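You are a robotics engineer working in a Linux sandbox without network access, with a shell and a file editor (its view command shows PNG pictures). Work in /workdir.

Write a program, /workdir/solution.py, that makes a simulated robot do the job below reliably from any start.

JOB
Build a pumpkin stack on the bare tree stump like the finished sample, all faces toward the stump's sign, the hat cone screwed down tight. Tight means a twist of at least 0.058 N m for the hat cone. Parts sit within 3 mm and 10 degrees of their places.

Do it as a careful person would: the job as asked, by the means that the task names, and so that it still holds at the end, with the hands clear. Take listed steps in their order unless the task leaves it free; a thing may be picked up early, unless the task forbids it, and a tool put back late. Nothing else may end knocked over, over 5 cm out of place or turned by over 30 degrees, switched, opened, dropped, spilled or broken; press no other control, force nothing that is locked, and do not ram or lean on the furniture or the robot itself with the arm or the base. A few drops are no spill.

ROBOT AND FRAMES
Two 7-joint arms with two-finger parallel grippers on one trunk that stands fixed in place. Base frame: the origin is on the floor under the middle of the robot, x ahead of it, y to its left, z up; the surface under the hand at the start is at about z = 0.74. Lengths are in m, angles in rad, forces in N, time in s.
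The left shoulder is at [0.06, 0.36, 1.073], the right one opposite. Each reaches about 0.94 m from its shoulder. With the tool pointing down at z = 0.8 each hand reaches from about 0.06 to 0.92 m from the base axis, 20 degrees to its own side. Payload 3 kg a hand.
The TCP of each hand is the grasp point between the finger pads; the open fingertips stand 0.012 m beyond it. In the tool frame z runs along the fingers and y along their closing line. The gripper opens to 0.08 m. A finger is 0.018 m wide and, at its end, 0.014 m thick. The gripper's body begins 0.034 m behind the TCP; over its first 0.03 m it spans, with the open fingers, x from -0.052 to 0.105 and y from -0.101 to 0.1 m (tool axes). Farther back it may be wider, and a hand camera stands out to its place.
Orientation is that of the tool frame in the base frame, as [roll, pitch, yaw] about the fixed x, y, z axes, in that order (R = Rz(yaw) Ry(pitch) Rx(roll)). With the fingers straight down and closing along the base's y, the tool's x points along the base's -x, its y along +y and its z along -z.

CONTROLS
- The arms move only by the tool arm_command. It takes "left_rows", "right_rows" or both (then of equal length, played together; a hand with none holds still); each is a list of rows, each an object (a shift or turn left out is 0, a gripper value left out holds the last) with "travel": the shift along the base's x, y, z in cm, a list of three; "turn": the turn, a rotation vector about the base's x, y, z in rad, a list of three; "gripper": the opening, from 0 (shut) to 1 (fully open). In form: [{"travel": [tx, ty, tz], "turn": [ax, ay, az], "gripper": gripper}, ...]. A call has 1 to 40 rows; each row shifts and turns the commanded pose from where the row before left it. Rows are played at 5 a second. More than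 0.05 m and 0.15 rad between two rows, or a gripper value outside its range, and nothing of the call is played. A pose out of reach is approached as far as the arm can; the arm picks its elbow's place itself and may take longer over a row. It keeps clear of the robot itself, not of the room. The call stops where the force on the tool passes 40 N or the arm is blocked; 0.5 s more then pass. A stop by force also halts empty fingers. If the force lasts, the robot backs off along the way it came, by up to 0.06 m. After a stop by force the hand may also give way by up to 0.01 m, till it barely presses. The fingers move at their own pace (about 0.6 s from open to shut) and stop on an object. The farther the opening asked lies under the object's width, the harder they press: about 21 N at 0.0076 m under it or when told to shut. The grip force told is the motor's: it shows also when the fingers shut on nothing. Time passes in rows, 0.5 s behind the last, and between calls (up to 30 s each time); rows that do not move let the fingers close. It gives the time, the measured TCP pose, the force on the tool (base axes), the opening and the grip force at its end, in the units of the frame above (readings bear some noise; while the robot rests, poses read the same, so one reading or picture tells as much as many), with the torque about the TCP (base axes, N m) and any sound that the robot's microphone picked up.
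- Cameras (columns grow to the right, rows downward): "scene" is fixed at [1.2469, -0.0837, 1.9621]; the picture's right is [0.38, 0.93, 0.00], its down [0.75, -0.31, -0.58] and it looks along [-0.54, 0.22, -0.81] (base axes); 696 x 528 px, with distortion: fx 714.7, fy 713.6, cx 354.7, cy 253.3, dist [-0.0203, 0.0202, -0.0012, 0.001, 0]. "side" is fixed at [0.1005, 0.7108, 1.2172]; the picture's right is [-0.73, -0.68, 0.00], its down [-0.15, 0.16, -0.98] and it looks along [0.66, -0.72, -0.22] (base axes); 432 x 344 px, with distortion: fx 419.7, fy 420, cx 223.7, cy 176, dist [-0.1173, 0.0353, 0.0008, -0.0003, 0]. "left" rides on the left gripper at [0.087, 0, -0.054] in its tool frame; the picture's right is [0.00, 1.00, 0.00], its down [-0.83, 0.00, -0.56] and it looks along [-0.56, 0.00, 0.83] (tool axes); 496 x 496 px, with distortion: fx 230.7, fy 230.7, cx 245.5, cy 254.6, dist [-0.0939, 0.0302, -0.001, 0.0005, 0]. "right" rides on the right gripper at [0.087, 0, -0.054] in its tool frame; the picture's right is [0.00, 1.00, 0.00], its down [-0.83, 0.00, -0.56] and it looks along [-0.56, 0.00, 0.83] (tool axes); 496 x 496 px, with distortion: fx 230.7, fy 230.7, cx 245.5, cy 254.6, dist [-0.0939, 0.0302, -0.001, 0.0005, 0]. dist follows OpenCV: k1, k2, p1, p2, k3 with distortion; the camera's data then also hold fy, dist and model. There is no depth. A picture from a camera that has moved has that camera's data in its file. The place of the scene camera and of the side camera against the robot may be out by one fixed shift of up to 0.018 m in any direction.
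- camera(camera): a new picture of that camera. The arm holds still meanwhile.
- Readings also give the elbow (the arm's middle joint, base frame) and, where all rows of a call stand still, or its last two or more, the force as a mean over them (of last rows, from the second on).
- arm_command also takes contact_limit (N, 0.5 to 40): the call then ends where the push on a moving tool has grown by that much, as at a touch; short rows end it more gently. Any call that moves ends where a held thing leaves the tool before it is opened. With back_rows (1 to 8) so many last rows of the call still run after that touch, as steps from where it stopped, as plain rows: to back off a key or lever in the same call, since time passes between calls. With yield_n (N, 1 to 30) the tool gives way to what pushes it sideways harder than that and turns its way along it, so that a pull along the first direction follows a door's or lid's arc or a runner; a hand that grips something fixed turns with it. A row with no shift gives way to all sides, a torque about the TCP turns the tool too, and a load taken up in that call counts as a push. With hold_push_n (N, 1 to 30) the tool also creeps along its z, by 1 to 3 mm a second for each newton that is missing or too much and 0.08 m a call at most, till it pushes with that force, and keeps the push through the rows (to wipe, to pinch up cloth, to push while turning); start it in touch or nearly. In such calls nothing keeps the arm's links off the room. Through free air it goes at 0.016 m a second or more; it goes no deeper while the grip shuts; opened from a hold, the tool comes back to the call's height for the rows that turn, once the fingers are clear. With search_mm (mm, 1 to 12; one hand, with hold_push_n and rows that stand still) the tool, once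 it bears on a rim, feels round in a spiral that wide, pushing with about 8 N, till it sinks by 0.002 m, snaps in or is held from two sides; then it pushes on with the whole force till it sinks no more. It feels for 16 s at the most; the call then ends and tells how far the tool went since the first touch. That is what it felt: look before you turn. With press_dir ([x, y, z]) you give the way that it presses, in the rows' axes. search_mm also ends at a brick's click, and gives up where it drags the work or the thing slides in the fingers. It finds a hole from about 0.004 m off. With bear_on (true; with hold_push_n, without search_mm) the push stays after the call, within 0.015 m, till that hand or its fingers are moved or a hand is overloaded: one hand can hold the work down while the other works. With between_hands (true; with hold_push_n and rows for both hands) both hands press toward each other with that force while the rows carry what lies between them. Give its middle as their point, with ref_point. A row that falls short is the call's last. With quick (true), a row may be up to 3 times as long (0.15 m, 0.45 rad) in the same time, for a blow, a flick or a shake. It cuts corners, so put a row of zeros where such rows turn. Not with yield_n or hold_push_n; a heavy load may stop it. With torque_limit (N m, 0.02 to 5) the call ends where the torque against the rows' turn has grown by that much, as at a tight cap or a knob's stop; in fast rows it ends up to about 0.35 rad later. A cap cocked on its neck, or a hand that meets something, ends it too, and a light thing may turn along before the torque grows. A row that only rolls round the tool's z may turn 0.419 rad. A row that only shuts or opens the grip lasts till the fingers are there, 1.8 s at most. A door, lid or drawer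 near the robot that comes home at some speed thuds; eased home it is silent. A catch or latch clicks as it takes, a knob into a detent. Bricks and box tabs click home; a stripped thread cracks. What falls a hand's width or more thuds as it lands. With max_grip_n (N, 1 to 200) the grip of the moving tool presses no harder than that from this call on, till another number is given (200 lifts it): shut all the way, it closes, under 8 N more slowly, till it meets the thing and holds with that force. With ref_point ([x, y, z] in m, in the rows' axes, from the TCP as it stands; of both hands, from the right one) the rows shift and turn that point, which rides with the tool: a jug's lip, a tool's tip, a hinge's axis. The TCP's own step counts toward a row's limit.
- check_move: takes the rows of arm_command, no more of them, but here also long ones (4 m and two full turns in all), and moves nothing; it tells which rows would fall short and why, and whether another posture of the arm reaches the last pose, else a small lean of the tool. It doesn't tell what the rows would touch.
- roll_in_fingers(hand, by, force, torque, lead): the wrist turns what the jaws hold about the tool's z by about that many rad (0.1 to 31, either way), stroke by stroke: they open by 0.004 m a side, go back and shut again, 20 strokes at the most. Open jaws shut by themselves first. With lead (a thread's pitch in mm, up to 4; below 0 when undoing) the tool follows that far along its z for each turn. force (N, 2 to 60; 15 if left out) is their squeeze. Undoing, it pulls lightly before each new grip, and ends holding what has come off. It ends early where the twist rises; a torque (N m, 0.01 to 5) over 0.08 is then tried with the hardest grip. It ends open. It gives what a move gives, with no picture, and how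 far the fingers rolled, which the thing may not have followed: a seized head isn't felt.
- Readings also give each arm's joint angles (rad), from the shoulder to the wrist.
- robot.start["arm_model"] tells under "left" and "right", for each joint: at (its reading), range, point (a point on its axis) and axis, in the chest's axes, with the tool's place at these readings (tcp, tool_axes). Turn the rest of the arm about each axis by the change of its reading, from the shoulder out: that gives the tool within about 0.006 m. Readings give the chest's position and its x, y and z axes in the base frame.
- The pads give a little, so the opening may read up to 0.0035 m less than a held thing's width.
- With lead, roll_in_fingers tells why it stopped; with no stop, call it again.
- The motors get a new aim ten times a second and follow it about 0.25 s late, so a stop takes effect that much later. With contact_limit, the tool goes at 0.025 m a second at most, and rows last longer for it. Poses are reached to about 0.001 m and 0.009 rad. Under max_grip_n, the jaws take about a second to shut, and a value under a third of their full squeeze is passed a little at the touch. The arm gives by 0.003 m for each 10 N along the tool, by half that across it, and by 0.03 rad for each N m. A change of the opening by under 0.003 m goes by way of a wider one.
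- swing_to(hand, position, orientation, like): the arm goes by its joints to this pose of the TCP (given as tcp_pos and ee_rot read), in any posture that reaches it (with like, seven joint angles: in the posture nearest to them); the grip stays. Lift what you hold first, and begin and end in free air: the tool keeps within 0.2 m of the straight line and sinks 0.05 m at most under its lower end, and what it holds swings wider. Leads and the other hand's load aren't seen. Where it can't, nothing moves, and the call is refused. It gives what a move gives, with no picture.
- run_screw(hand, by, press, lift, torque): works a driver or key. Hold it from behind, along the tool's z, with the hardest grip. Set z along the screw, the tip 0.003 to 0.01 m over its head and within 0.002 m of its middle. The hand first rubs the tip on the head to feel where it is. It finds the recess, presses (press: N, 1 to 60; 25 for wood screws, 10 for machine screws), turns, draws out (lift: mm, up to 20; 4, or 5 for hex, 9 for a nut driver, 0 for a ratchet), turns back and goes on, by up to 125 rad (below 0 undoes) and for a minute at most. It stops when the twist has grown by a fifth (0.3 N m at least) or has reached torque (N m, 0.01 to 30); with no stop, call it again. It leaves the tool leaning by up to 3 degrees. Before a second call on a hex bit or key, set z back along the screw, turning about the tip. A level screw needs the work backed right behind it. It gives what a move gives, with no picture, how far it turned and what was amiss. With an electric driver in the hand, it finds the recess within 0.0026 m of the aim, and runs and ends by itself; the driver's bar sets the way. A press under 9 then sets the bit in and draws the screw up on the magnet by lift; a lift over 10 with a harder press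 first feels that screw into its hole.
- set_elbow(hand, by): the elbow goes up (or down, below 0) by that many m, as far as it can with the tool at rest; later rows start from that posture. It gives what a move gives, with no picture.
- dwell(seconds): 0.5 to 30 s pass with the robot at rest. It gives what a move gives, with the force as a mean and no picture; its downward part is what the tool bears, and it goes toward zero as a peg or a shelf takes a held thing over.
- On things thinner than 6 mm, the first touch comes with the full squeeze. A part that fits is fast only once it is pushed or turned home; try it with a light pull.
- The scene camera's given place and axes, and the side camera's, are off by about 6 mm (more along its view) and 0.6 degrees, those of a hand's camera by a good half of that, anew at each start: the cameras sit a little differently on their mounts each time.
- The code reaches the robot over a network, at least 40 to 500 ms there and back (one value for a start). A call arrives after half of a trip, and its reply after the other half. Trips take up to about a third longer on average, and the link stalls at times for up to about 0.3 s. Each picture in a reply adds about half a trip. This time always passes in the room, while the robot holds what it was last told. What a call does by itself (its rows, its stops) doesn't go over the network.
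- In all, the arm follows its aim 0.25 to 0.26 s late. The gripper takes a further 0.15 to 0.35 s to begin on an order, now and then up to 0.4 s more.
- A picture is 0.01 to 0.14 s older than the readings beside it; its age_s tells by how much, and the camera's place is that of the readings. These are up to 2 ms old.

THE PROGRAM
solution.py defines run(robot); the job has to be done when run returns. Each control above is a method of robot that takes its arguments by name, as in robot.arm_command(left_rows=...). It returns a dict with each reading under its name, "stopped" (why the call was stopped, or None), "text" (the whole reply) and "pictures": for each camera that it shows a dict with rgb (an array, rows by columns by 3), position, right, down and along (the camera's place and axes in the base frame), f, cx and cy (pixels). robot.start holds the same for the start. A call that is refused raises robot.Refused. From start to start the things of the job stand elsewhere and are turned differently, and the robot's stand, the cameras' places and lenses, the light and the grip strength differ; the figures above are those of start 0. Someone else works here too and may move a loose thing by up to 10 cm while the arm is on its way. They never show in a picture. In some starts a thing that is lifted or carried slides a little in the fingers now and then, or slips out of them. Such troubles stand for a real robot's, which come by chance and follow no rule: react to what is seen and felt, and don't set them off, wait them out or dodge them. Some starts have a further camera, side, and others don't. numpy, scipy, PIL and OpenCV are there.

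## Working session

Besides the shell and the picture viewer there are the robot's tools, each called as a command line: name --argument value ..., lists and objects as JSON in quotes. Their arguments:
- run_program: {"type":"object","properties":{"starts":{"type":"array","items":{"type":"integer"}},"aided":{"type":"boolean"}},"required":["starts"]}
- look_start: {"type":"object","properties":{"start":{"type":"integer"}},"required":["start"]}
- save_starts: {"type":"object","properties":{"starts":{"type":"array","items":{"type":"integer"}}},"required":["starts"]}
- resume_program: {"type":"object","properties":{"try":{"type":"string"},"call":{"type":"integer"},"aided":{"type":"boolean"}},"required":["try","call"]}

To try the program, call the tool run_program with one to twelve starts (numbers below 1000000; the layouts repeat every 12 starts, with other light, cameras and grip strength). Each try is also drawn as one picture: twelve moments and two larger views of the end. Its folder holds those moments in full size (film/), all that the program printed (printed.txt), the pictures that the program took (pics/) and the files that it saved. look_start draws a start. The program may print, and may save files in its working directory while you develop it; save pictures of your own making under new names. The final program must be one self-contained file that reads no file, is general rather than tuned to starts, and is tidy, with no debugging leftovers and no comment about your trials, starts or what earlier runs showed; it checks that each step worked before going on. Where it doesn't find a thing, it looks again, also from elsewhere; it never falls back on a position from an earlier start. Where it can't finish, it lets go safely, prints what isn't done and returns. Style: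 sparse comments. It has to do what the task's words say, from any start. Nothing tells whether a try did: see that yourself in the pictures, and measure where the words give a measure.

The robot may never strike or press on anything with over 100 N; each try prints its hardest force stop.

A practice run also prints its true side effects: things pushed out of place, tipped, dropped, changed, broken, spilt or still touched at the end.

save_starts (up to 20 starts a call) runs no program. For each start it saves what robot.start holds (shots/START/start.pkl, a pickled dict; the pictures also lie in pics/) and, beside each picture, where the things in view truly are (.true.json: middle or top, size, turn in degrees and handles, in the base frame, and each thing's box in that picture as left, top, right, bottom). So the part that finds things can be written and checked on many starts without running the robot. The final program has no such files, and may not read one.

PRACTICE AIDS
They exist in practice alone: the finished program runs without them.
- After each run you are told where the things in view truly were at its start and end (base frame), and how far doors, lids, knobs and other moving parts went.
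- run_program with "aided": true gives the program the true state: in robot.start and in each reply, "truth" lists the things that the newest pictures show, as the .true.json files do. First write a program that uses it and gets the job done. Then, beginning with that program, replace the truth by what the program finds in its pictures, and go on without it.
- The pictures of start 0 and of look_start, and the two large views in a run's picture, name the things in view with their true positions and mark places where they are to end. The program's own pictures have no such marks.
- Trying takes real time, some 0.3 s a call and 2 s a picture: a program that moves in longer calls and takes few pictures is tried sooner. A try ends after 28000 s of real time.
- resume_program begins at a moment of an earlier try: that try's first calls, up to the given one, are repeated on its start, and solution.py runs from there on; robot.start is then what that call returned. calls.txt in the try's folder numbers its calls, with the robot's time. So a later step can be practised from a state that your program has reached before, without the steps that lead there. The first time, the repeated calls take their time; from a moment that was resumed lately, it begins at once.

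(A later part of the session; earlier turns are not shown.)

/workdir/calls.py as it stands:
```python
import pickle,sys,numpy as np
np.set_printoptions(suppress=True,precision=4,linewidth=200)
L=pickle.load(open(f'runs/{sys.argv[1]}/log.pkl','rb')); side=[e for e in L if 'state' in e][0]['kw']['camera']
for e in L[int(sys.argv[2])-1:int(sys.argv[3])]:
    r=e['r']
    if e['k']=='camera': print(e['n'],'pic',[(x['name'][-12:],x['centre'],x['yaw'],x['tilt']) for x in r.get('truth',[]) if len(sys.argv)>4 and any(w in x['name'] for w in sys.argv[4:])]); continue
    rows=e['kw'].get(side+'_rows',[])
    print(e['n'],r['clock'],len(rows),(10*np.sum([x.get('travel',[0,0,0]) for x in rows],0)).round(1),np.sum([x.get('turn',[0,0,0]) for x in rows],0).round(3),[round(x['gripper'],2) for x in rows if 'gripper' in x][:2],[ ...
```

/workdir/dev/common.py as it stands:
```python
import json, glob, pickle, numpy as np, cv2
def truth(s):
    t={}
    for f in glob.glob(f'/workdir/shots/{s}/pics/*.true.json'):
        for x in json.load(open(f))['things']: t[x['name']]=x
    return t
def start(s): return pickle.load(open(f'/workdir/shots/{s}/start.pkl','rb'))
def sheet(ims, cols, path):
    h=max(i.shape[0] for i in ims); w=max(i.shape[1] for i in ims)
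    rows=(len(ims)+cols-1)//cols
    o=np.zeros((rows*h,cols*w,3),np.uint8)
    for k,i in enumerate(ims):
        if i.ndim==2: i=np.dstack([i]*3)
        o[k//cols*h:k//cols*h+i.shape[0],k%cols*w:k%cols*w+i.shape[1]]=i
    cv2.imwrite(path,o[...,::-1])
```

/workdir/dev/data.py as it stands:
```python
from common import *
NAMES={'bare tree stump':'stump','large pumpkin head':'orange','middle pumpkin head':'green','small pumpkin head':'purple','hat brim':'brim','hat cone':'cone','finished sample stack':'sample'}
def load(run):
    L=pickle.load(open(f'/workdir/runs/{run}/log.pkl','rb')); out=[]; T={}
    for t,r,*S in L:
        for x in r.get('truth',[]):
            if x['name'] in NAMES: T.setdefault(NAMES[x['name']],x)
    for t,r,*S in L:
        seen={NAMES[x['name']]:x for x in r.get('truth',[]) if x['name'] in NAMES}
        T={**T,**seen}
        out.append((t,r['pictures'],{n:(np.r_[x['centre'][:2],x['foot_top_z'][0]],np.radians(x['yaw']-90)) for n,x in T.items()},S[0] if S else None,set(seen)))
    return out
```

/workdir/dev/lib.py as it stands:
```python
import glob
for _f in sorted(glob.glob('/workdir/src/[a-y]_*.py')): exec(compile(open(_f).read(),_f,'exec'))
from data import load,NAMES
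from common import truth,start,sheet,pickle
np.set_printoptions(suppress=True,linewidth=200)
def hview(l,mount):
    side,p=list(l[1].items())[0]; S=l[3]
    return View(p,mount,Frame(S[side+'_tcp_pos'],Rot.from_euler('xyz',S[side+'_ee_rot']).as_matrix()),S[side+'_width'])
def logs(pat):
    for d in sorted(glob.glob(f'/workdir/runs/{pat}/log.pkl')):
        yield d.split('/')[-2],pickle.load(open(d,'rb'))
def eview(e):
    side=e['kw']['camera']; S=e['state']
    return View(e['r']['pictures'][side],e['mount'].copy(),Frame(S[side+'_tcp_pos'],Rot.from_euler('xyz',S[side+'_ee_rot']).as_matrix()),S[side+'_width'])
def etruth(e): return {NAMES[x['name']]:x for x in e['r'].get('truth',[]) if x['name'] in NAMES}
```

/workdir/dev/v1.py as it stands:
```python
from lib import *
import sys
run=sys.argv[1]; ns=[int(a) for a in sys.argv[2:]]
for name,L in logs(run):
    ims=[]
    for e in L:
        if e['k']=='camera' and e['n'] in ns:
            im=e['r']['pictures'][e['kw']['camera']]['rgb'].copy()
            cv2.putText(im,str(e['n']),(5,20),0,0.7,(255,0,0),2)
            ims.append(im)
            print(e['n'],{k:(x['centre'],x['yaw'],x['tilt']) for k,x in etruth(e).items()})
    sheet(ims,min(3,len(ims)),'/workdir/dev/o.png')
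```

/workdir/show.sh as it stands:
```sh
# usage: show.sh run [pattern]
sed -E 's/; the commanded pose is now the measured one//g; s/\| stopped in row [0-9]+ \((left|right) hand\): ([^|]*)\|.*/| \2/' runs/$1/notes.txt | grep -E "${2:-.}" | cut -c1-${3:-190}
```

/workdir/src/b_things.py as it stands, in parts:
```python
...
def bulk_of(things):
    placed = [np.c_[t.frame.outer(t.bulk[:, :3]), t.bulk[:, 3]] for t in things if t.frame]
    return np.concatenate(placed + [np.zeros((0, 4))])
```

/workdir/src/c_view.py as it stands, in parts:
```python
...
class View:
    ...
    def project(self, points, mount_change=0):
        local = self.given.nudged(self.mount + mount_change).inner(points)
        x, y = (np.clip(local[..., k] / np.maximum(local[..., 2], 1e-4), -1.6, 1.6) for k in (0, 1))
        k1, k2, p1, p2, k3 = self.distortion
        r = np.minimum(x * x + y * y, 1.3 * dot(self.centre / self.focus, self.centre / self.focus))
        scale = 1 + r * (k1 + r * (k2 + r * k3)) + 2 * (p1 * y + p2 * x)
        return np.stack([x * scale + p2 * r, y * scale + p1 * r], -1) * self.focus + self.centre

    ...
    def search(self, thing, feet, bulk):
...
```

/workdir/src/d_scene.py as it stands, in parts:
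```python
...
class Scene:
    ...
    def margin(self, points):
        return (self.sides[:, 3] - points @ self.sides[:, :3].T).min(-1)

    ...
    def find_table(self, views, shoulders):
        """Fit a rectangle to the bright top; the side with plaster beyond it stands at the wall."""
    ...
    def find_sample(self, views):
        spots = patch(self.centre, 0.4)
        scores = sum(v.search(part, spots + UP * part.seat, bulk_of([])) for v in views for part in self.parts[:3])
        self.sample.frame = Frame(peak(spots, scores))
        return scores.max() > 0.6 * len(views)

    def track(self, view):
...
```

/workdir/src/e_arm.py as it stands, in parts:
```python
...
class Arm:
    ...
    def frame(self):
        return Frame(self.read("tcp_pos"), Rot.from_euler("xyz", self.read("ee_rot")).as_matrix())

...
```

View /workdir/dev/o.png

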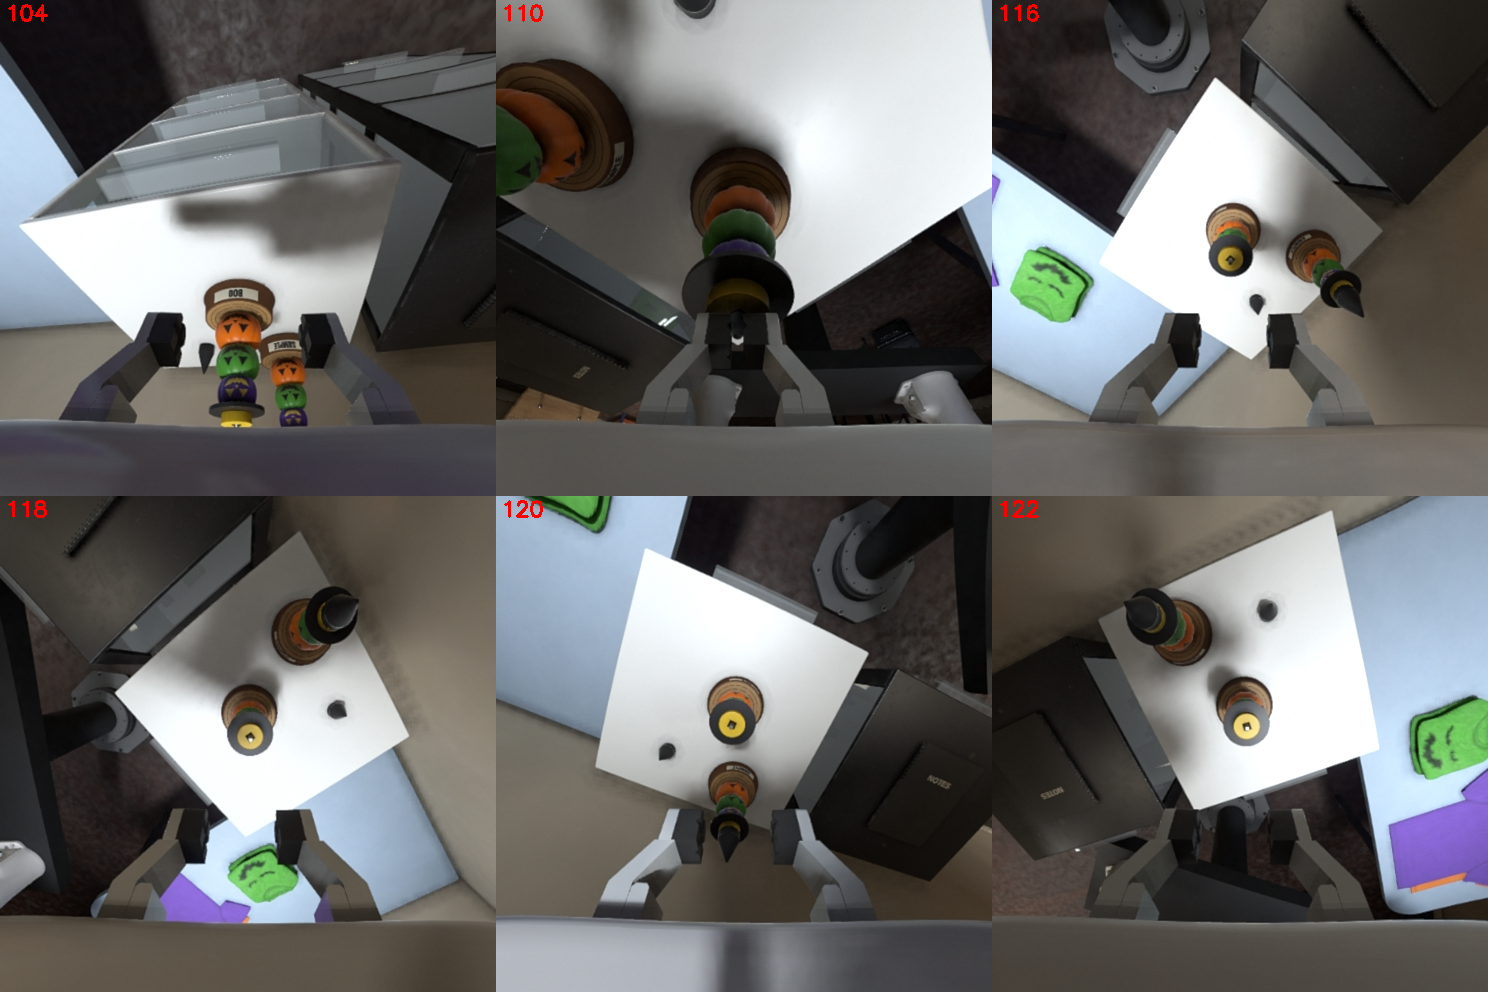

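```bash
cd /workdir; python calls.py 008_start1 108 114; grep -c "pick stump" runs/008_*/notes.txt; echo; bash show.sh 008_start6 'pick|thread|SETB|call|place|set_down|recover|brim' 220 | head -50
```

```text
108 268.5 13 [  0.4   0.1 -50. ] [0. 0. 0.] [] ['contac'] [0.7345, 0.2672, 1.0419] [3.138, 0.0, 0.003] 0.0297 [-0.3, 0.0, -0.2] -0.02 
109 270.3 3 [0 0 0] [0 0 0] [0.0] [] [0.7344, 0.2676, 1.0419] [3.138, 0.0, 0.003] 0.0056 [-0.6, 0.7, 0.0] -0.01 
110 pic []
111 273.0 9 [-30.6  -0.1   2.3] [0.    0.    0.005] [] ['contac'] [0.7045, 0.2671, 1.048] [-3.142, -0.005, 0.005] 0.0056 [2.5, 1.0, 5.0] 0.01 
112 274.2 3 [ 0.  0. -4.] [0. 0. 0.] [] ['contac'] [0.7041, 0.2675, 1.0481] [-3.14, -0.007, 0.003] 0.0056 [2.3, 0.6, 0.7] 0.04 stopped in row 3 (left ha
113 275.8 3 [0 0 0] [0 0 0] [0.38] [] [0.704, 0.2675, 1.0481] [3.141, -0.007, 0.003] 0.0303 [-0.1, 0.5, 0.1] 0.01 
114 277.9 7 [ 0.   0.  83.5] [-0.002 -0.     0.   ] [] [] [0.7044, 0.268, 1.1304] [3.141, -0.007, 0.003] 0.0303 [-0.3, 0.6, -0.6] -0.01 
runs/008_start0/notes.txt:1
runs/008_start1/notes.txt:1
runs/008_start10/notes.txt:0
runs/008_start11/notes.txt:0
runs/008_start2/notes.txt:0
runs/008_start3/notes.txt:0
runs/008_start4/notes.txt:0
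runs/008_start5/notes.txt:0
runs/008_start6/notes.txt:0
runs/008_start7/notes.txt:2
runs/008_start8/notes.txt:0
runs/008_start9/notes.txt:1

[8 20s] place orange
[12 35s] pick orange [0.8367 0.2291 0.9055 1.6581 0.    ]
[18 52s] thread orange
[24 68s]   call arm_command {'contact_limit': 3} z 1.0442 F [0.5, -1.3, 0.5] M [0.0, 0.01, 0.02] | the force on the tool changed by as much as was asked; the commanded pose now lies on the row's line, as far along as the
[25 76s]   call arm_command {'hold_push_n': 4, 'search_mm': 3} z 1.004 F [0.6, 0.3, 0.0] M [-0.03, -0.02, -0.02] | it sank and bears again, or is held from two sides 
[30 85s] place green
[30 85s] pick green [0.6673 0.3698 0.8974 2.618  0.    ]
[37 104s] thread green
[49 135s] place purple
[49 135s] pick purple [0.7039 0.2686 0.8959 4.7997 0.    ]
[55 153s] thread purple
[60 169s]   call arm_command {'contact_limit': 3} z 1.0388 F [1.6, -1.1, 0.6] M [-0.01, -0.03, -0.02] | the force on the tool changed by as much as was asked; the commanded pose now lies on the row's line, as far along a
[61 176s]   call arm_command {'hold_push_n': 4, 'search_mm': 3} z 1.0036 F [1.0, -1.2, 1.4] M [-0.01, 0.0, 0.01] | it sank and bears again, or is held from two sides 
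[66 185s] place brim
[66 185s]      brim err [-0.8  0.8 -1.6] yaw -1.2 tilt 0/0 True v8
[66 185s] pick brim [0.7812 0.1128 0.8959 0.2618 0.    ]
[69 197s]      brim err [-0.9  0.5 -1.6] yaw -0.7 tilt 0/0 True v9
[73 206s]   call arm_command {} z 0.8962 F [-0.1, -0.4, 0.8] M [-0.01, 0.02, 0.0] | the force on the tool passed its limit at 40 N (the readings are from after the stop) 
[74 206s]   look [ 0.78  0.11  0.9   0.26 -0.  ] brim err [-0.8 -0.7 -1.6] yaw -1.7 tilt 0/0 True v0 w 0.0288 hold [0.0001 0.     0.0178]
[74 206s] thread brim
[76 213s]   look [ 0.63  0.16  1.08 -0.14 -0.  ] brim err [-156.8   49.4  181.8] yaw -23.5 tilt 0/0 True v0 w 0.0293 hold [0.0001 0.     0.0178]
[84 230s] inspect brim
[86 236s] place cone
[86 236s] pick cone [ 0.9218  0.3013  0.8964  3.5779 -0.4   ]
[93 255s] thread cone
[101 274s]   call arm_command {'contact_limit': 3} z 1.0475 F [0.9, -0.4, -0.2] M [0.0, -0.03, 0.02] | the force on the tool changed by as much as was asked; the commanded pose now lies on the row's line, as far along as
[111 306s]   call arm_command {'hold_push_n': 12, 'torque_limit': 0.12} z 1.0478 F [-3.0, 1.8, 11.3] M [-0.07, 0.02, -0.01] | None |  
[120 334s]   call arm_command {'hold_push_n': 12, 'torque_limit': 0.12} z 1.0468 F [-4.4, 0.2, 12.0] M [-0.09, -0.02, -0.01] | None |  
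[129 363s]   call arm_command {'hold_push_n': 12, 'torque_limit': 0.12} z 1.0448 F [-3.5, 1.2, 10.9] M [-0.07, 0.11, 0.01] | None |  
[136 388s]   call arm_command {'hold_push_n': 12, 'torque_limit': 0.12} z 1.044 F [-3.3, 1.2, 12.4] M [-0.06, 0.05, -0.02] | None |  
[143 413s]   call arm_command {'hold_push_n': 12, 'torque_limit': 0.12} z 1.043 F [0.3, 0.7, 0.6] M [-0.02, -0.01, -0.02] | the torque grew by the amount asked 
```

```bash
cd /workdir; bash show.sh 008_start10 . 200 | head -70; echo; bash show.sh 008_start8 . 200 | head -30
```

```text
[0 0s] survey
[8 18s]     cal [-0.4 -2.  -0.5 -3.  -0.8  3.8] [ 0.6305 -0.272   0.8738]
[8 18s] place orange
[8 18s]      stump err [ 0.3  0.1 -6.2] yaw 8.0 tilt 0/0 False v3
[9 24s]   call arm_command {} z 1.0032 F [-0.3, -0.6, 2.1] M [0.07, 0.01, 0.02] | the force on the tool passed its limit at 40 N (the readings are from after the stop) 
[9 24s] SETBACK a move was cut short (stopped in row 14 (right hand): the force on the tool passed its limit at 40 N (the readings are from after the stop))
[9 24s] recover
[10 27s]      stump err [34.3 60.1 -6.2] yaw 7.0 tilt 0/0 False v3
[12 30s]   look [ 0.45 -0.38  1.    4.26 -0.44]
[12 30s]      stump err [  7.4   4.9 -10.2] yaw 7.0 tilt 0/5 False v1
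[15 42s]   look [ 0.58 -0.37  0.94  6.49  0.04]
[15 42s]      stump err [-3.  -0.1 -6.2] yaw -0.9 tilt 0/0 True v2
[15 42s]      orange err [-1.5  1.7 -6.2] yaw 138.0 tilt 0/0 False v1
[17 50s]   look [ 0.57 -0.2   0.95  6.93 -0.34]
[17 50s]      orange err [-3.8 -3.4 -6.2] yaw 179.2 tilt 0/0 False v2
[19 58s]   look [ 0.47 -0.21  0.99  3.21 -0.17]
[19 58s]      orange err [ 3.5  0.4 -6.2] yaw 4.3 tilt 0/0 True v3
[19 58s] pick orange [ 0.5705 -0.2186  0.8958  3.7525  0.    ]
[21 65s]   look [ 0.57 -0.22  0.95  3.75  0.  ]
[21 65s]     cal [-0.7  0.2 -6.7 -3.1  1.1 -2.5] [ 0.6365 -0.272   0.8807]
[21 65s]      orange err [0.8 0.5 0.7] yaw -0.6 tilt 0/0 True v4
[25 72s]   look [ 0.57 -0.22  0.9   3.75  0.  ] orange err [0.8 0.5 0.7] yaw -0.6 tilt 0/0 True v0 w 0.0541 hold [ 0.0003 -0.      0.0221]
[25 72s] thread orange
[25 72s]      stump err [-0.5  0.2  0.7] yaw -1.0 tilt 0/0 True v4
[26 75s]   call arm_command {} z 1.0369 F [-1.3, -0.5, 0.4] M [0.02, -0.01, 0.0] | the held thing left the tool 
[26 75s] SETBACK a move was cut short (stopped in row 8 (right hand): the held thing left the tool)
[26 75s] recover
[28 79s]      stump err [-0.5  0.2  0.7] yaw -1.0 tilt 0/0 True v4
[30 81s]   look [ 0.6  -0.28  1.21  3.29  0.25]
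[30 81s]      orange err [0.2 0.5 0.7] yaw -57.0 tilt 0/180 False v1
[32 86s]   look [ 0.49 -0.11  0.96  2.69 -0.3 ]
[32 86s]      orange err [-0.1  0.4  0.7] yaw -91.9 tilt 0/180 False v2
[34 96s]   look [ 0.46 -0.2   0.97  5.05 -0.39]
[34 96s]      orange err [-0.2  0.2  0.7] yaw -91.7 tilt 0/180 False v3
[36 100s]   look [ 0.55 -0.13  1.01  6.58 -0.12]
[36 100s]      orange err [-0.1  0.2  0.7] yaw -91.5 tilt 0/180 False v4
[38 107s]   look [ 0.42 -0.15  1.01  3.84 -0.02]
[38 107s]      orange err [-0.1  0.3  0.7] yaw -91.3 tilt 0/180 False v5
[38 107s] pick orange [ 0.4819 -0.1657  0.9027  6.7195  0.    ]
[42 120s]   look [ 0.48 -0.17  0.95  6.72  0.  ]
[42 120s]     cal [-0.8  0.2 -6.2 -2.4  1.2 -2.9] [ 0.6365 -0.272   0.8805]
[42 120s]      orange err [-0.1  0.3  0.5] yaw -91.2 tilt 0/180 False v6
[46 128s]   look [ 0.48 -0.16  0.9   6.72  0.  ] orange err [-0.1  0.3  0.5] yaw -91.2 tilt 0/180 False v0 w 0.0536 hold [-0.0005 -0.      0.0214]
[46 128s] set_down [ 0.4969 -0.1357  0.8807]
[48 133s]   call arm_command {'contact_limit': 3} z 0.9019 F [-0.6, -0.2, 0.4] M [-0.02, 0.0, 0.0] | the force on the tool changed by as much as was asked; the commanded pose now lies on the row's lin
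[50 139s] let_go
[50 139s]      stump err [-0.2  0.2  0.5] yaw -1.0 tilt 0/0 True v8
[52 145s]   look [ 0.6  -0.28  1.21  3.29  0.25]
[52 145s]      orange err [ 0.6 -0.6  0.7] yaw -90.5 tilt 0/180 False v1
[54 150s]   look [ 0.42 -0.16  0.97  3.13 -0.11]
[54 150s]      orange err [ 0.2 -0.3  0.7] yaw -90.0 tilt 0/180 False v2
[57 162s]   look [ 0.54 -0.12  0.93  6.52  0.08]
[57 162s]      orange err [ 0.7 -0.3  0.7] yaw -90.1 tilt 0/180 False v3
[59 169s]   look [ 0.45  0.04  1.05  7.31 -0.26]
[59 169s]      orange err [ 0.5 -0.3  0.7] yaw -90.4 tilt 0/180 False v4
[61 175s]   look [ 0.56 -0.28  1.03  5.19 -0.06]
[61 175s]      orange err [ 0.5 -0.3  0.7] yaw -91.0 tilt 0/180 False v5
[61 175s] pick orange [ 0.4985 -0.1363  0.9027  6.4577  0.    ]
[63 182s]   look [ 0.5  -0.14  0.95  6.46  0.  ]
[63 182s]     cal [-0.7  0.4 -6.5 -2.   0.6 -2.6] [ 0.6365 -0.272   0.8807]
[63 182s]      orange err [ 0.5 -0.4  0.8] yaw -90.6 tilt 0/180 False v6
[70 194s]   look [ 0.5  -0.13  0.9   6.45 -0.  ] orange err [0.6 0.5 0.8] yaw -90.6 tilt 0/180 False v0 w 0.0545 hold [ 0.0003 -0.0001  0.0222]
[70 194s] set_down [ 0.4985 -0.1363  0.8807]
[72 199s]   call arm_command {'contact_limit': 3} z 0.903 F [-0.4, 0.0, 0.2] M [0.0, 0.0, 0.0] | the force on the tool changed by as much as was asked; the commanded pose now lies on the row's line, a
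[74 204s] let_go
[74 204s]      stump err [-0.4 -0.   0.7] yaw -0.8 tilt 0/0 True v11
[76 211s]   look [ 0.6  -0.28  1.21  3.29  0.25]
[76 211s]      orange err [0.4 0.1 0.7] yaw -90.3 tilt 0/180 False v1
[78 216s]   look [ 0.44 -0.11  0.97  3.84 -0.2 ]
[78 216s]      orange err [0.4 0.5 0.7] yaw -90.2 tilt 0/180 False v2

[0 0s] survey
[8 16s]     cal [-2.7 -1.6 -0.9  2.9  1.8 -2.8] [0.8062 0.3104 0.8781]
[8 16s] place orange
[8 16s]      stump err [ 1.1  2.2 -1.9] yaw 1.5 tilt 0/0 True v3
[10 22s]   look [0.71 0.32 1.21 3.07 0.25]
[12 25s]   look [0.75 0.31 1.21 1.77 0.25]
[14 30s]   look [0.75 0.31 1.21 4.37 0.25]
[16 37s]   look [0.76 0.31 1.21 0.47 0.25]
[18 42s]   look [0.72 0.31 1.21 2.47 0.25]
[18 42s] SETBACK the orange is nowhere to be seen
[18 42s] recover
[19 44s]      stump err [ 0.7  1.5 -1.9] yaw 1.2 tilt 0/0 True v8
[21 46s]   look [0.71 0.32 1.21 3.07 0.25]
[23 49s]   look [0.75 0.31 1.21 1.77 0.25]
[25 54s]   look [0.75 0.31 1.21 4.37 0.25]
[27 61s]   look [0.76 0.31 1.21 0.47 0.25]
[29 66s]   look [0.72 0.31 1.21 2.47 0.25]
[29 66s] SETBACK the orange is nowhere to be seen
[29 66s] recover
[30 67s]      stump err [ 0.4  1.5 -1.9] yaw 1.4 tilt 0/0 True v13
[32 69s]   look [0.71 0.32 1.21 3.07 0.25]
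[34 72s]   look [0.75 0.31 1.21 1.77 0.25]
[36 78s]   look [0.75 0.31 1.21 4.37 0.25]
[38 85s]   look [0.76 0.31 1.21 0.47 0.25]
[40 89s]   look [0.72 0.31 1.21 2.47 0.25]
[40 89s] SETBACK the orange is nowhere to be seen
[40 89s] recover
[41 91s]      stump err [ 0.5  1.4 -1.9] yaw 1.2 tilt 0/0 True v18
[43 93s]   look [0.71 0.32 1.21 3.07 0.25]
[45 96s]   look [0.75 0.31 1.21 1.77 0.25]
```

```bash
cd /workdir; python calls.py 008_start10 7 12 stump; grep -l "left the tool" runs/*/*.txt; ls runs | wc -l; cd dev; cat > v2.py <<'EOF'
from lib import *
import sys
ims=[]
for name,L in logs(sys.argv[1]):
    E=[e for e in L if 'state' in e][:4]
    views=[eview(e) for e in E[:3]]
    for v in views: v.mount=E[3]['mount']
    T={}
    for e in E[:3]: T.update(etruth(e))
    sc=Scene(); sc.centre=np.r_[np.mean([T[k]['centre'][:2] for k in T],0),E[3]['level']]
    sh=np.array([[0.06,0.36,1.07],[0.06,-0.36,1.07]])
    for _ in range(3): sc.find_table(views,sh)
    print(name,{k:round(float(sc.margin(np.array(x['centre']))),3) for k,x in T.items()})
    sc.find_sample(views)
    for v in views:
        print([round(v.search(t,sc.spots,bulk_of([])).max(),2) for t in sc.loose]); sc.track(v); print([t.frame and t.frame.at.round(3) for t in sc.loose])
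        im=v.rgb.astype(np.uint8).copy()
        for p in v.project(sc.spots[sc.margin(sc.spots)<0.003]): cv2.circle(im,tuple(p.astype(int).tolist()),0,(255,0,0))
        ims.append(im)
    print({k:x['centre'] for k,x in T.items()}); print({k:f and f[0].round(3) for k,f in E[3]['frames'].items()})
sheet(ims,3,'o.png')
EOF
python v2.py 008_start8
```

```text
7 18.1 21 [0.2 0.2 1.3] [0.  0.  2.6] [] [] [0.5388, -0.3126, 1.1981] [-3.142, -0.246, -1.739] 0.08 [0.0, -0.3, 0.1] 0.02 
8 pic [('e tree stump', [0.529, -0.333, 0.959], 82.0, 0)]
9 24.5 18 [ -24.7  -99.5 -251.3] [ 0.249 -0.038  0.043] [] [] [0.5145, -0.412, 1.0032] [3.14, 0.002, -1.697] 0.08 [-0.3, -0.6, 2.1] 0.02 stopped in row 14 (right 
10 27.3 10 [  0.    0.  120.6] [-0.    -0.002  0.   ] [] [] [0.5141, -0.412, 1.1245] [-3.142, 0.002, -1.697] 0.08 [-0.3, 0.3, -0.1] 0.0 
11 30.0 8 [ -63.4   29.4 -125.7] [ 0.417 -0.124 -0.326] [] [] [0.451, -0.383, 0.996] [-3.141, 0.436, -2.026] 0.08 [2.4, -1.0, -0.4] -0.03 
12 pic [('e tree stump', [0.489, -0.389, 0.963], 83.0, 5)]
runs/008_start10/notes.txt
runs/008_start10/printed.txt
31
008_start8 {'stump': 0.136, 'orange': 0.039, 'green': 0.059, 'purple': 0.038, 'brim': 0.088, 'cone': 0.072, 'sample': 0.073}
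[np.float64(1.0), np.float64(1.0), np.float64(1.0), np.float64(1.0), np.float64(1.0), np.float64(1.0)]
[array([0.851, 0.276, 0.878]), array([0.65 , 0.372, 0.878]), array([0.649, 0.269, 0.878]), array([0.594, 0.318, 0.878]), array([0.794, 0.173, 0.878]), array([0.715, 0.394, 0.878])]
[np.float64(0.94), np.float64(1.0), np.float64(1.0), np.float64(1.0), np.float64(1.0), np.float64(1.0)]
[array([0.851, 0.276, 0.878]), array([0.65 , 0.372, 0.878]), array([0.649, 0.269, 0.878]), array([0.594, 0.318, 0.878]), array([0.794, 0.173, 0.878]), array([0.715, 0.394, 0.878])]
[np.float64(1.0), np.float64(1.0), np.float64(1.0), np.float64(1.0), np.float64(1.0), np.float64(0.94)]
[array([0.851, 0.276, 0.878]), array([0.65 , 0.372, 0.878]), array([0.649, 0.269, 0.878]), array([0.594, 0.318, 0.878]), array([0.794, 0.173, 0.878]), array([0.715, 0.394, 0.878])]
{'stump': [0.851, 0.274, 0.959], 'orange': [0.649, 0.371, 0.9], 'green': [0.648, 0.269, 0.897], 'purple': [0.595, 0.317, 0.894], 'brim': [0.789, 0.173, 0.887], 'cone': [0.716, 0.394, 0.905], 'sample': [0.834, 0.445, 0.979]}
{'stump': array([0.852, 0.276, 0.878]), 'sample': array([0.645, 0.371, 0.878]), 'orange': None, 'green': array([0.649, 0.269, 0.878]), 'purple': array([0.594, 0.318, 0.878]), 'brim': array([0.791, 0.174, 0.878]), 'cone': array([0.717, 0.395, 0.878])}
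```

View /workdir/dev/o.png

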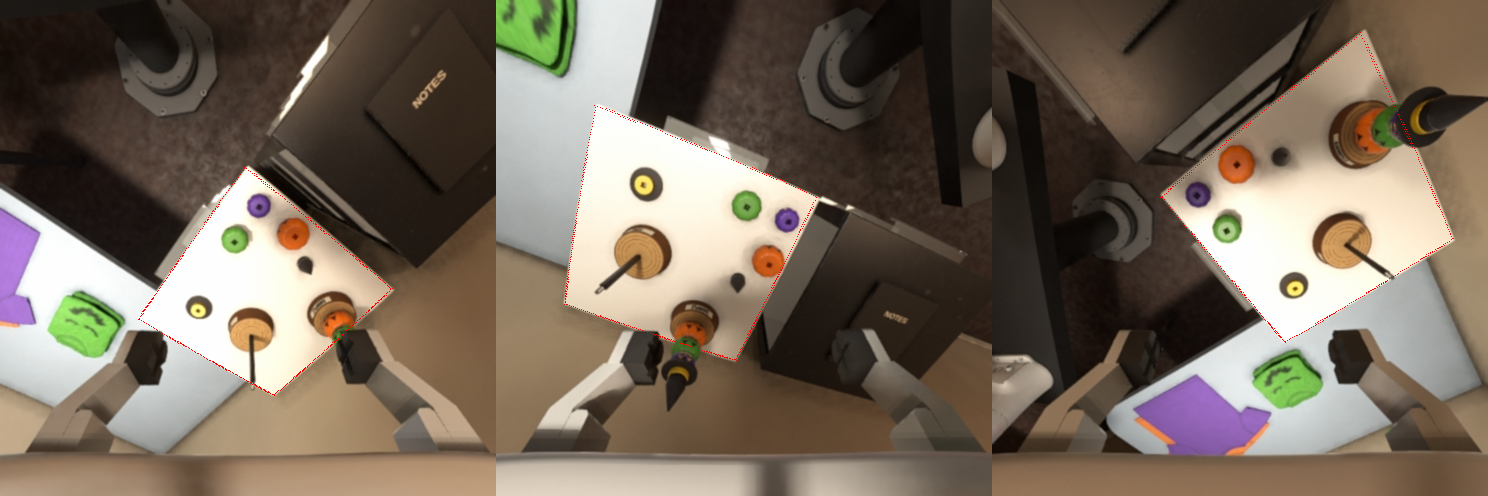

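```bash
cd /workdir/dev; python v1.py 008_start10 8 12 15 28 30 32; cat ../runs/008_start10/printed.txt | head -20; ls ../runs/008_start10 ../runs/008_start10/film; sed -n 1,14p ../runs/008_start10/calls.txt | cut -c1-200
```

```text
8 {'stump': ([0.529, -0.333, 0.959], 82.0, 0), 'orange': ([0.567, -0.219, 0.9], -48.0, 0), 'green': ([0.655, -0.32, 0.897], 172.0, 0), 'purple': ([0.46, -0.225, 0.894], 168.0, 0), 'brim': ([0.674, -0.437, 0.887], 85.0, 0), 'cone': ([0.658, -0.253, 0.905], 5.0, 0), 'sample': ([0.755, -0.225, 0.979], -90.0, 0)}
12 {'stump': ([0.489, -0.389, 0.963], 83.0, 5), 'orange': ([0.567, -0.219, 0.9], -48.0, 0), 'green': ([0.655, -0.32, 0.897], 172.0, 0), 'purple': ([0.46, -0.225, 0.894], 168.0, 0), 'brim': ([0.674, -0.437, 0.887], 85.0, 0), 'cone': ([0.658, -0.253, 0.905], 5.0, 0), 'sample': ([0.755, -0.225, 0.979], -90.0, 0)}
15 {'stump': ([0.495, -0.393, 0.959], 83.0, 0), 'orange': ([0.567, -0.219, 0.9], -48.0, 0), 'green': ([0.655, -0.32, 0.897], 172.0, 0), 'purple': ([0.46, -0.225, 0.894], 168.0, 0), 'brim': ([0.674, -0.437, 0.887], 85.0, 0), 'cone': ([0.658, -0.253, 0.905], 5.0, 0), 'sample': ([0.755, -0.225, 0.979], -90.0, 0)}
30 {'stump': ([0.495, -0.393, 0.959], 83.0, 0), 'orange': ([0.482, -0.166, 0.9], 147.0, 180), 'green': ([0.655, -0.32, 0.897], 172.0, 0), 'purple': ([0.46, -0.225, 0.894], 168.0, 0), 'brim': ([0.674, -0.437, 0.887], 85.0, 0), 'cone': ([0.658, -0.253, 0.905], 5.0, 0), 'sample': ([0.755, -0.225, 0.979], -90.0, 0)}
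32 {'stump': ([0.495, -0.393, 0.959], 83.0, 0), 'orange': ([0.482, -0.166, 0.9], 147.0, 180), 'green': ([0.655, -0.32, 0.897], 172.0, 0), 'purple': ([0.46, -0.225, 0.894], 168.0, 0), 'brim': ([0.674, -0.437, 0.887], 85.0, 0), 'cone': ([0.658, -0.253, 0.905], 5.0, 0), 'sample': ([0.755, -0.225, 0.979], -90.0, 0)}
a move was cut short (stopped in row 14 (right hand): the force on the tool passed its limit at 40 N (the readings are from after the stop); the commanded pose is now the measured one)
a move was cut short (stopped in row 8 (right hand): the held thing left the tool; the commanded pose is now the measured one)
Not done: too many setbacks
t 315 calls 115
../runs/008_start10:
calls.txt
film
film.png
log.pkl
notes.txt
pics
printed.txt
solution.py

../runs/008_start10/film:
00_0s.png
01_18s.png
02_40s.png
03_65s.png
04_86s.png
05_107s.png
06_126s.png
07_159s.png
08_194s.png
09_227s.png
10_273s.png
11_315s.png
1 4.4 s arm_command
2 5.6 s arm_command
3 8.6 s arm_command
4 8.9 s camera
5 12.3 s arm_command
6 12.6 s camera
7 18.1 s arm_command
8 18.4 s camera
9 24.5 s arm_command
10 27.3 s arm_command
11 30.0 s arm_command
12 30.3 s camera
13 39.5 s arm_command
14 42.5 s arm_command
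```

View /workdir/dev/o.png

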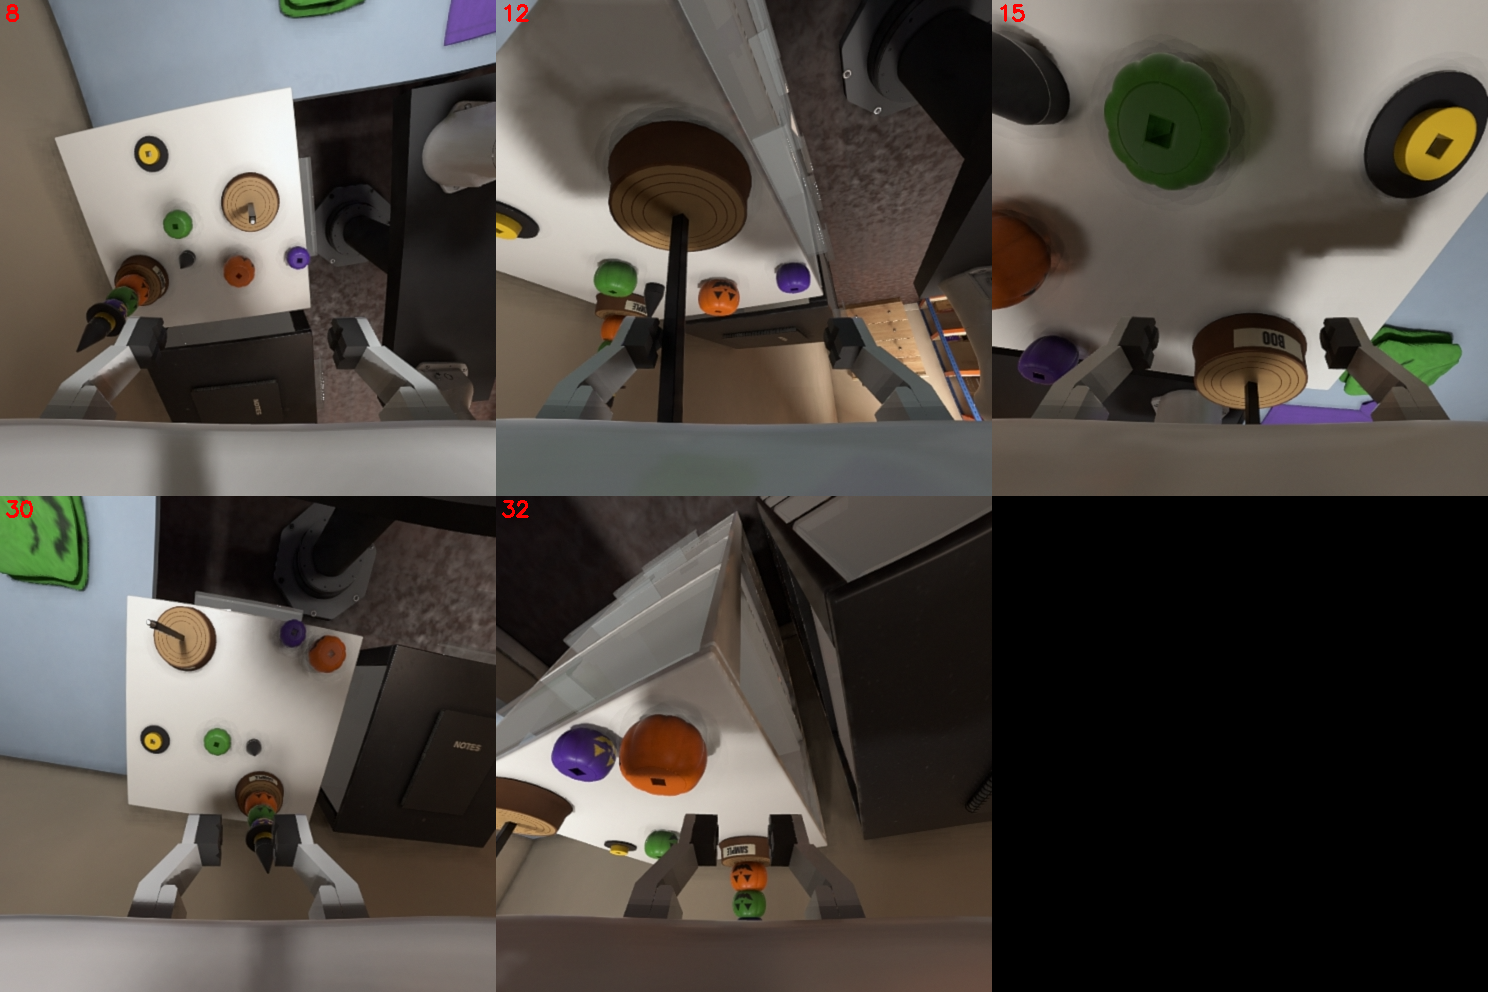

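```bash
cd /workdir; for s in 2 4 5; do bash show.sh 008_start$s 'torque grew' 140; done; python calls.py 008_start4 1 200 stump | grep pic | awk '{print $1,$6,$7,$8,$9,$10}' | uniq -f1 | head -20; python calls.py 008_start5 1 200 stump | grep pic | awk '{print $1,$6,$7,$8,$9,$10}' | uniq -f1 | head; 
cat > solution.py <<'EOF'
import numpy as np
def run(robot):
    side='right'
    def go(rows,**k):
        r=robot.arm_command(**{side+'_rows':rows},**k)
        print(round(np.degrees(r[side+'_ee_rot'][2]),1),r[side+'_tcp_pos'][2],r[side+'_force'][2],r[side+'_moment'][2],r[side+'_width'],(r['stopped'] or '')[30:60],r.get('sound',''))
        return r
    S={'travel':[0,0,0]}
    go([S]*5)
    go([{'gripper':0.6},S,S]); go([S]*15); go([{'gripper':0},S,S,S])
    go([S]*8,hold_push_n=12,press_dir=[0,0,-1],bear_on=True)
    for k in range(14): go([{'turn':[0,0,0.025]}]+[S]*6)
    print('fwd')
    for k in range(16): go([{'turn':[0,0,-0.025]}]+[S]*6)
EOF
```

```text
[154 383s]   call arm_command {'hold_push_n': 12, 'torque_limit': 0.12} z 1.0459 F [-0.2, -0.1, -0.8] M [-0.04, -0.01, 0.0] | the torque gre
[148 397s]   call arm_command {'hold_push_n': 12, 'torque_limit': 0.12} z 1.046 F [-0.7, 1.3, 0.5] M [0.03, -0.02, 0.01] | the torque grew b
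[145 382s]   call arm_command {'hold_push_n': 12, 'torque_limit': 0.12} z 1.0467 F [0.1, -0.4, -1.0] M [-0.02, 0.0, 0.03] | the torque grew 
4 [0.638, 0.159, 0.959], -128.0, 0)]
31 [0.639, 0.158, 0.959], -127.0, 0)]
69 [0.638, 0.159, 0.959], -127.0, 0)]
106 [0.642, 0.154, 0.959], -115.0, 0)]
125 [0.643, 0.154, 0.959], -115.0, 0)]
134 [0.642, 0.154, 0.959], -115.0, 0)]
143 [0.642, 0.154, 0.959], -116.0, 0)]
149 [0.643, 0.155, 0.959], -114.0, 0)]
4 [0.541, -0.318, 0.959], -81.0, 0)]
25 [0.541, -0.319, 0.959], -81.0, 0)]
48 [0.541, -0.318, 0.959], -81.0, 0)]
67 [0.542, -0.319, 0.959], -80.0, 0)]
87 [0.542, -0.318, 0.959], -79.0, 0)]
105 [0.544, -0.316, 0.959], -70.0, 0)]
146 [0.544, -0.316, 0.959], -68.0, 0)]
```

resume_program --try "008_start2" --call 154 --aided true

```text
start 2: the program ran to its end; ended at 453 s after 35 calls; force stops 0; side effects: stack cone is still touched; picture: runs/009_start2/film.png
truly, at the start (base frame, m): bare tree stump middle [0.481, -0.368, 0.959], turned -122.0 degrees; large pumpkin head middle [0.592, -0.214, 0.9], turned 106.0 degrees; middle pumpkin head middle [0.464, -0.477, 0.897], turned -179.0 degrees; small pumpkin head middle [0.659, -0.393, 0.894], turned 174.0 degrees; hat brim middle [0.467, -0.215, 0.887], turned 146.0 degrees; hat cone middle [0.552, -0.475, 0.905], turned -179.0 degrees; notebook middle [0.585, 0.1, 0.886], turned 90.0 degrees; finished sample stack middle [0.705, -0.275, 0.979], turned -90.0 degrees
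truly, at the end (base frame, m): bare tree stump middle [0.483, -0.369, 0.959], turned -119.0 degrees; large pumpkin head middle [0.483, -0.369, 0.93], turned -120.0 degrees; middle pumpkin head middle [0.483, -0.369, 0.967], turned -120.0 degrees; small pumpkin head middle [0.483, -0.369, 0.998], turned -119.0 degrees; hat brim middle [0.483, -0.369, 1.02], turned 150.0 degrees; hat cone middle [0.483, -0.369, 1.052], turned 168.0 degrees; finished sample stack middle [0.705, -0.275, 0.979], turned -90.0 degrees; top white drawer tower drawer middle [0.577, -0.35, 0.729], slid to 0.0 (shut 0.0, open 0.304)
truly, parts that move: top white drawer tower drawer slides from 0 (shut) to 304 (open) mm: 0 at the start, 0 to 0 on the way, 0 at the end; top drawer slides from 0 (shut) to 304 (open) mm: 0 at the start, 0 to 0 on the way, 0 at the end; second white drawer tower drawer slides from 0 (shut) to 304 (open) mm: 0 at the start, 0 to 0 on the way, 0 at the end
124.9 1.0461 0.0 0.02 0.0279  
124.9 1.0461 -0.2 -0.02 0.0476  
124.9 1.0461 -0.5 -0.02 0.0476  
124.9 1.0461 1.0 0.02 0.0276  
124.9 1.0461 13.0 -0.01 0.0276  
126.2 1.0461 12.9 -0.03 0.0276  
127.7 1.0461 13.7 -0.05 0.0276  
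128.9 1.0461 12.1 -0.04 0.0276  
130.4 1.0461 13.1 -0.04 0.0276  
131.9 1.0461 12.6 0.0 0.0276  
133.2 1.0461 13.2 0.02 0.0276  
134.7 1.0461 12.8 0.02 0.0276  
136.1 1.0461 13.8 0.01 0.0276  
137.6 1.0461 12.8 0.05 0.0276  
138.9 1.0461 13.2 -0.02 0.0276  
140.4 1.0461 12.8 0.01 0.0275  
141.9 1.0461 13.4 0.01 0.0275  
143.4 1.0462 10.9 0.0 0.0275  
144.7 1.0461 9.5 0.01 0.0275  
fwd
143.7 1.0461 11.0 0.02 0.0275  
142.3 1.0461 10.6 -0.02 0.0275  
140.7 1.0461 10.8 0.01 0.0275  
139.3 1.0462 10.3 -0.01 0.0275  
137.6 1.0462 12.9 0.02 0.0275  
136.5 1.0462 13.0 0.04 0.0275  
135.1 1.0461 12.8 0.04 0.0275  
133.4 1.0461 12.7 0.04 0.0275  
132.0 1.0461 13.1 0.02 0.0275  
130.8 1.0461 11.8 0.02 0.0275  
129.4 1.0461 13.2 0.07 0.0275  
127.8 1.0461 12.4 0.05 0.0275  
126.4 1.0461 13.1 0.03 0.0275  
124.8 1.0461 13.2 0.02 0.0275  
123.7 1.0461 12.5 0.06 0.0275  
122.2 1.0461 11.8 0.07 0.0275
```

```bash
cd /workdir; python calls.py 008_start4 92 106 cone | cut -c1-200; for s in 0 1 2 3 4 5 6 7 9 11; do echo -n "$s: "; grep -E "thread|search_mm" runs/008_start$s/notes.txt | sed -E "s/.*thread (\w+).*/| \1/; s/.*search_mm.* z ([0-9.]+) F.*\| ([a-z ]{8}).*/S \1 \2/" | tr '\n' ' '; echo; done
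```

```text
92 pic [('hat cone', [0.903, 0.235, 0.905], 37.0, 0)]
93 246.4 28 [-264.8  -76.4  182.8] [-0.     0.004 -0.132] [] [] [0.6381, 0.1598, 1.081] [3.142, 0.273, 3.093] 0.0276 [0.2, 0.3, 0.7] 0.02 
94 pic [('hat cone', [0.638, 0.16, 1.088], 29.0, 0)]
95 248.3 6 [  0.8  -0.1 -21. ] [ 0.    -0.     0.007] [] ['contac'] [0.64, 0.1593, 1.06] [-3.141, 0.272, 3.103] 0.0276 [0.1, -0.5, -0.1] 0.0 
96 249.2 2 [-0.9 -0.6  0.2] [-0.    -0.003  0.   ] [] ['contac'] [0.6393, 0.1582, 1.06] [-3.141, 0.272, 3.103] 0.0276 [-0.6, -0.8, -0.4] -0.02 
97 250.2 2 [-0.4  0.3  0.2] [-0.    -0.003  0.   ] [] ['contac'] [0.6383, 0.159, 1.0603] [-3.136, 0.279, 3.105] 0.0276 [-0.7, 0.2, 0.7] 0.01 
98 251.3 2 [ 0.4 -0.3  0. ] [ 0.     0.002 -0.   ] [] ['contac'] [0.6382, 0.159, 1.0602] [-3.136, 0.279, 3.105] 0.0276 [0.4, -0.6, 0.4] 0.0 
99 252.2 2 [ 0.5 -0.3  0.1] [ 0.     0.002 -0.   ] [] ['contac'] [0.6382, 0.159, 1.0603] [-3.136, 0.279, 3.105] 0.0276 [0.1, 0.2, 0.8] -0.02 
100 253.6 7 [  0.    0.  -15.6] [0. 0. 0.] [] ['contac'] [0.6389, 0.1582, 1.0552] [-3.136, 0.279, 3.105] 0.0276 [-0.2, 0.4, -1.0] -0.02 stopped in row 4 (left ha
101 271.5 3 [0 0 0] [0 0 0] [] ['hold_p', 'search', 'press_'] [0.6379, 0.1568, 1.0499] [-3.141, 0.284, 3.103] 0.0272 [2.7, -0.6, 5.0] -0.03 
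102 272.7 3 [ 0.   0.  -4.6] [ 0.001 -0.    -0.   ] [] ['contac'] [0.6381, 0.156, 1.0498] [3.14, 0.283, 3.103] 0.0272 [1.1, -0.8, 1.4] 0.01 stopped in row 3 (left ha
103 274.2 3 [0 0 0] [0 0 0] [0.65] [] [0.6381, 0.156, 1.0498] [3.138, 0.283, 3.103] 0.0522 [0.0, 0.2, 0.3] -0.02 
104 276.2 7 [ 0.   0.  80.7] [-0.002  0.     0.   ] [] [] [0.6382, 0.1563, 1.1294] [3.138, 0.283, 3.103] 0.0522 [-0.5, -0.8, -1.0] 0.02 
105 279.6 13 [ -55.5   99.8 -122.7] [0.001 0.168 0.068] [] [] [0.5824, 0.2569, 1.0067] [3.138, 0.117, -3.112] 0.0522 [0.7, -0.5, -0.7] 0.0 
106 pic [('hat cone', [0.642, 0.154, 1.056], 32.0, 0)]
0: | orange [48 130s]   call arm_command {'hold_push_n': 4, 'search_mm': 3} z 0.9903 F [-0.5, -1.1, 0.5] M [0.03, 0.0, -0.01] | None |   | green S 1.0038 stopped  | purple | brim | cone [127 326s]   call arm_command {'hold_push_n': 4, 'search_mm': 3} z 1.049 F [1.4, 2.8, 5.4] M [0.05, -0.01, 0.02] | None |   
1: | orange S 1.0038 stopped  | green S 1.0316 stopped  | purple [75 189s]   call arm_command {'hold_push_n': 4, 'search_mm': 3} z 1.0422 F [2.6, -1.4, 3.8] M [-0.04, -0.06, 0.0] | None |   S 1.0038 stopped  | brim S 1.0318 stopped  
2: | orange S 1.0043 stopped  | green | purple S 1.0046 stopped  | brim S 1.0317 stopped  | cone 
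3: | orange | green [69 207s]   call arm_command {'hold_push_n': 4, 'search_mm': 3} z 1.0042 F [4.5, -0.1, 4.1] M [-0.01, -0.04, 0.0] | None |   | purple | brim | cone S 1.0491 stopped  
4: | orange S 1.0044 stopped  | green S 1.0037 stopped  | purple [64 182s]   call arm_command {'hold_push_n': 4, 'search_mm': 3} z 1.0047 F [-4.5, -1.5, 4.9] M [-0.04, -0.06, -0.02] | None |   | brim | cone [101 272s]   call arm_command {'hold_push_n': 4, 'search_mm': 3} z 1.0499 F [2.7, -0.6, 5.0] M [0.01, -0.07, -0.03] | None |   
5: | orange | green S 1.0039 stopped  | purple S 1.0045 stopped  | brim [82 198s]   call arm_command {'hold_push_n': 4, 'search_mm': 3} z 1.0326 F [3.1, 0.3, 3.2] M [-0.02, -0.1, 0.0] | None |   | cone [100 252s]   call arm_command {'hold_push_n': 4, 'search_mm': 3} z 1.0504 F [2.7, 2.1, 4.5] M [0.0, -0.11, -0.01] | None |   
6: | orange S 1.004 stopped  | green | purple S 1.0036 stopped  | brim | cone 
7: | orange | green | purple | brim S 1.0306 stopped  | cone S 1.0484 stopped  
9: | orange S 1.0045 stopped  | green S 1.0038 stopped  | purple S 1.0039 stopped  | brim | cone S 1.0515 stopped  
11: | orange | green | purple | brim [77 198s]   call arm_command {'hold_push_n': 4, 'search_mm': 3} z 1.0299 F [2.3, 0.7, 2.5] M [0.04, -0.03, -0.01] | None |   | cone S 1.0486 stopped  
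```

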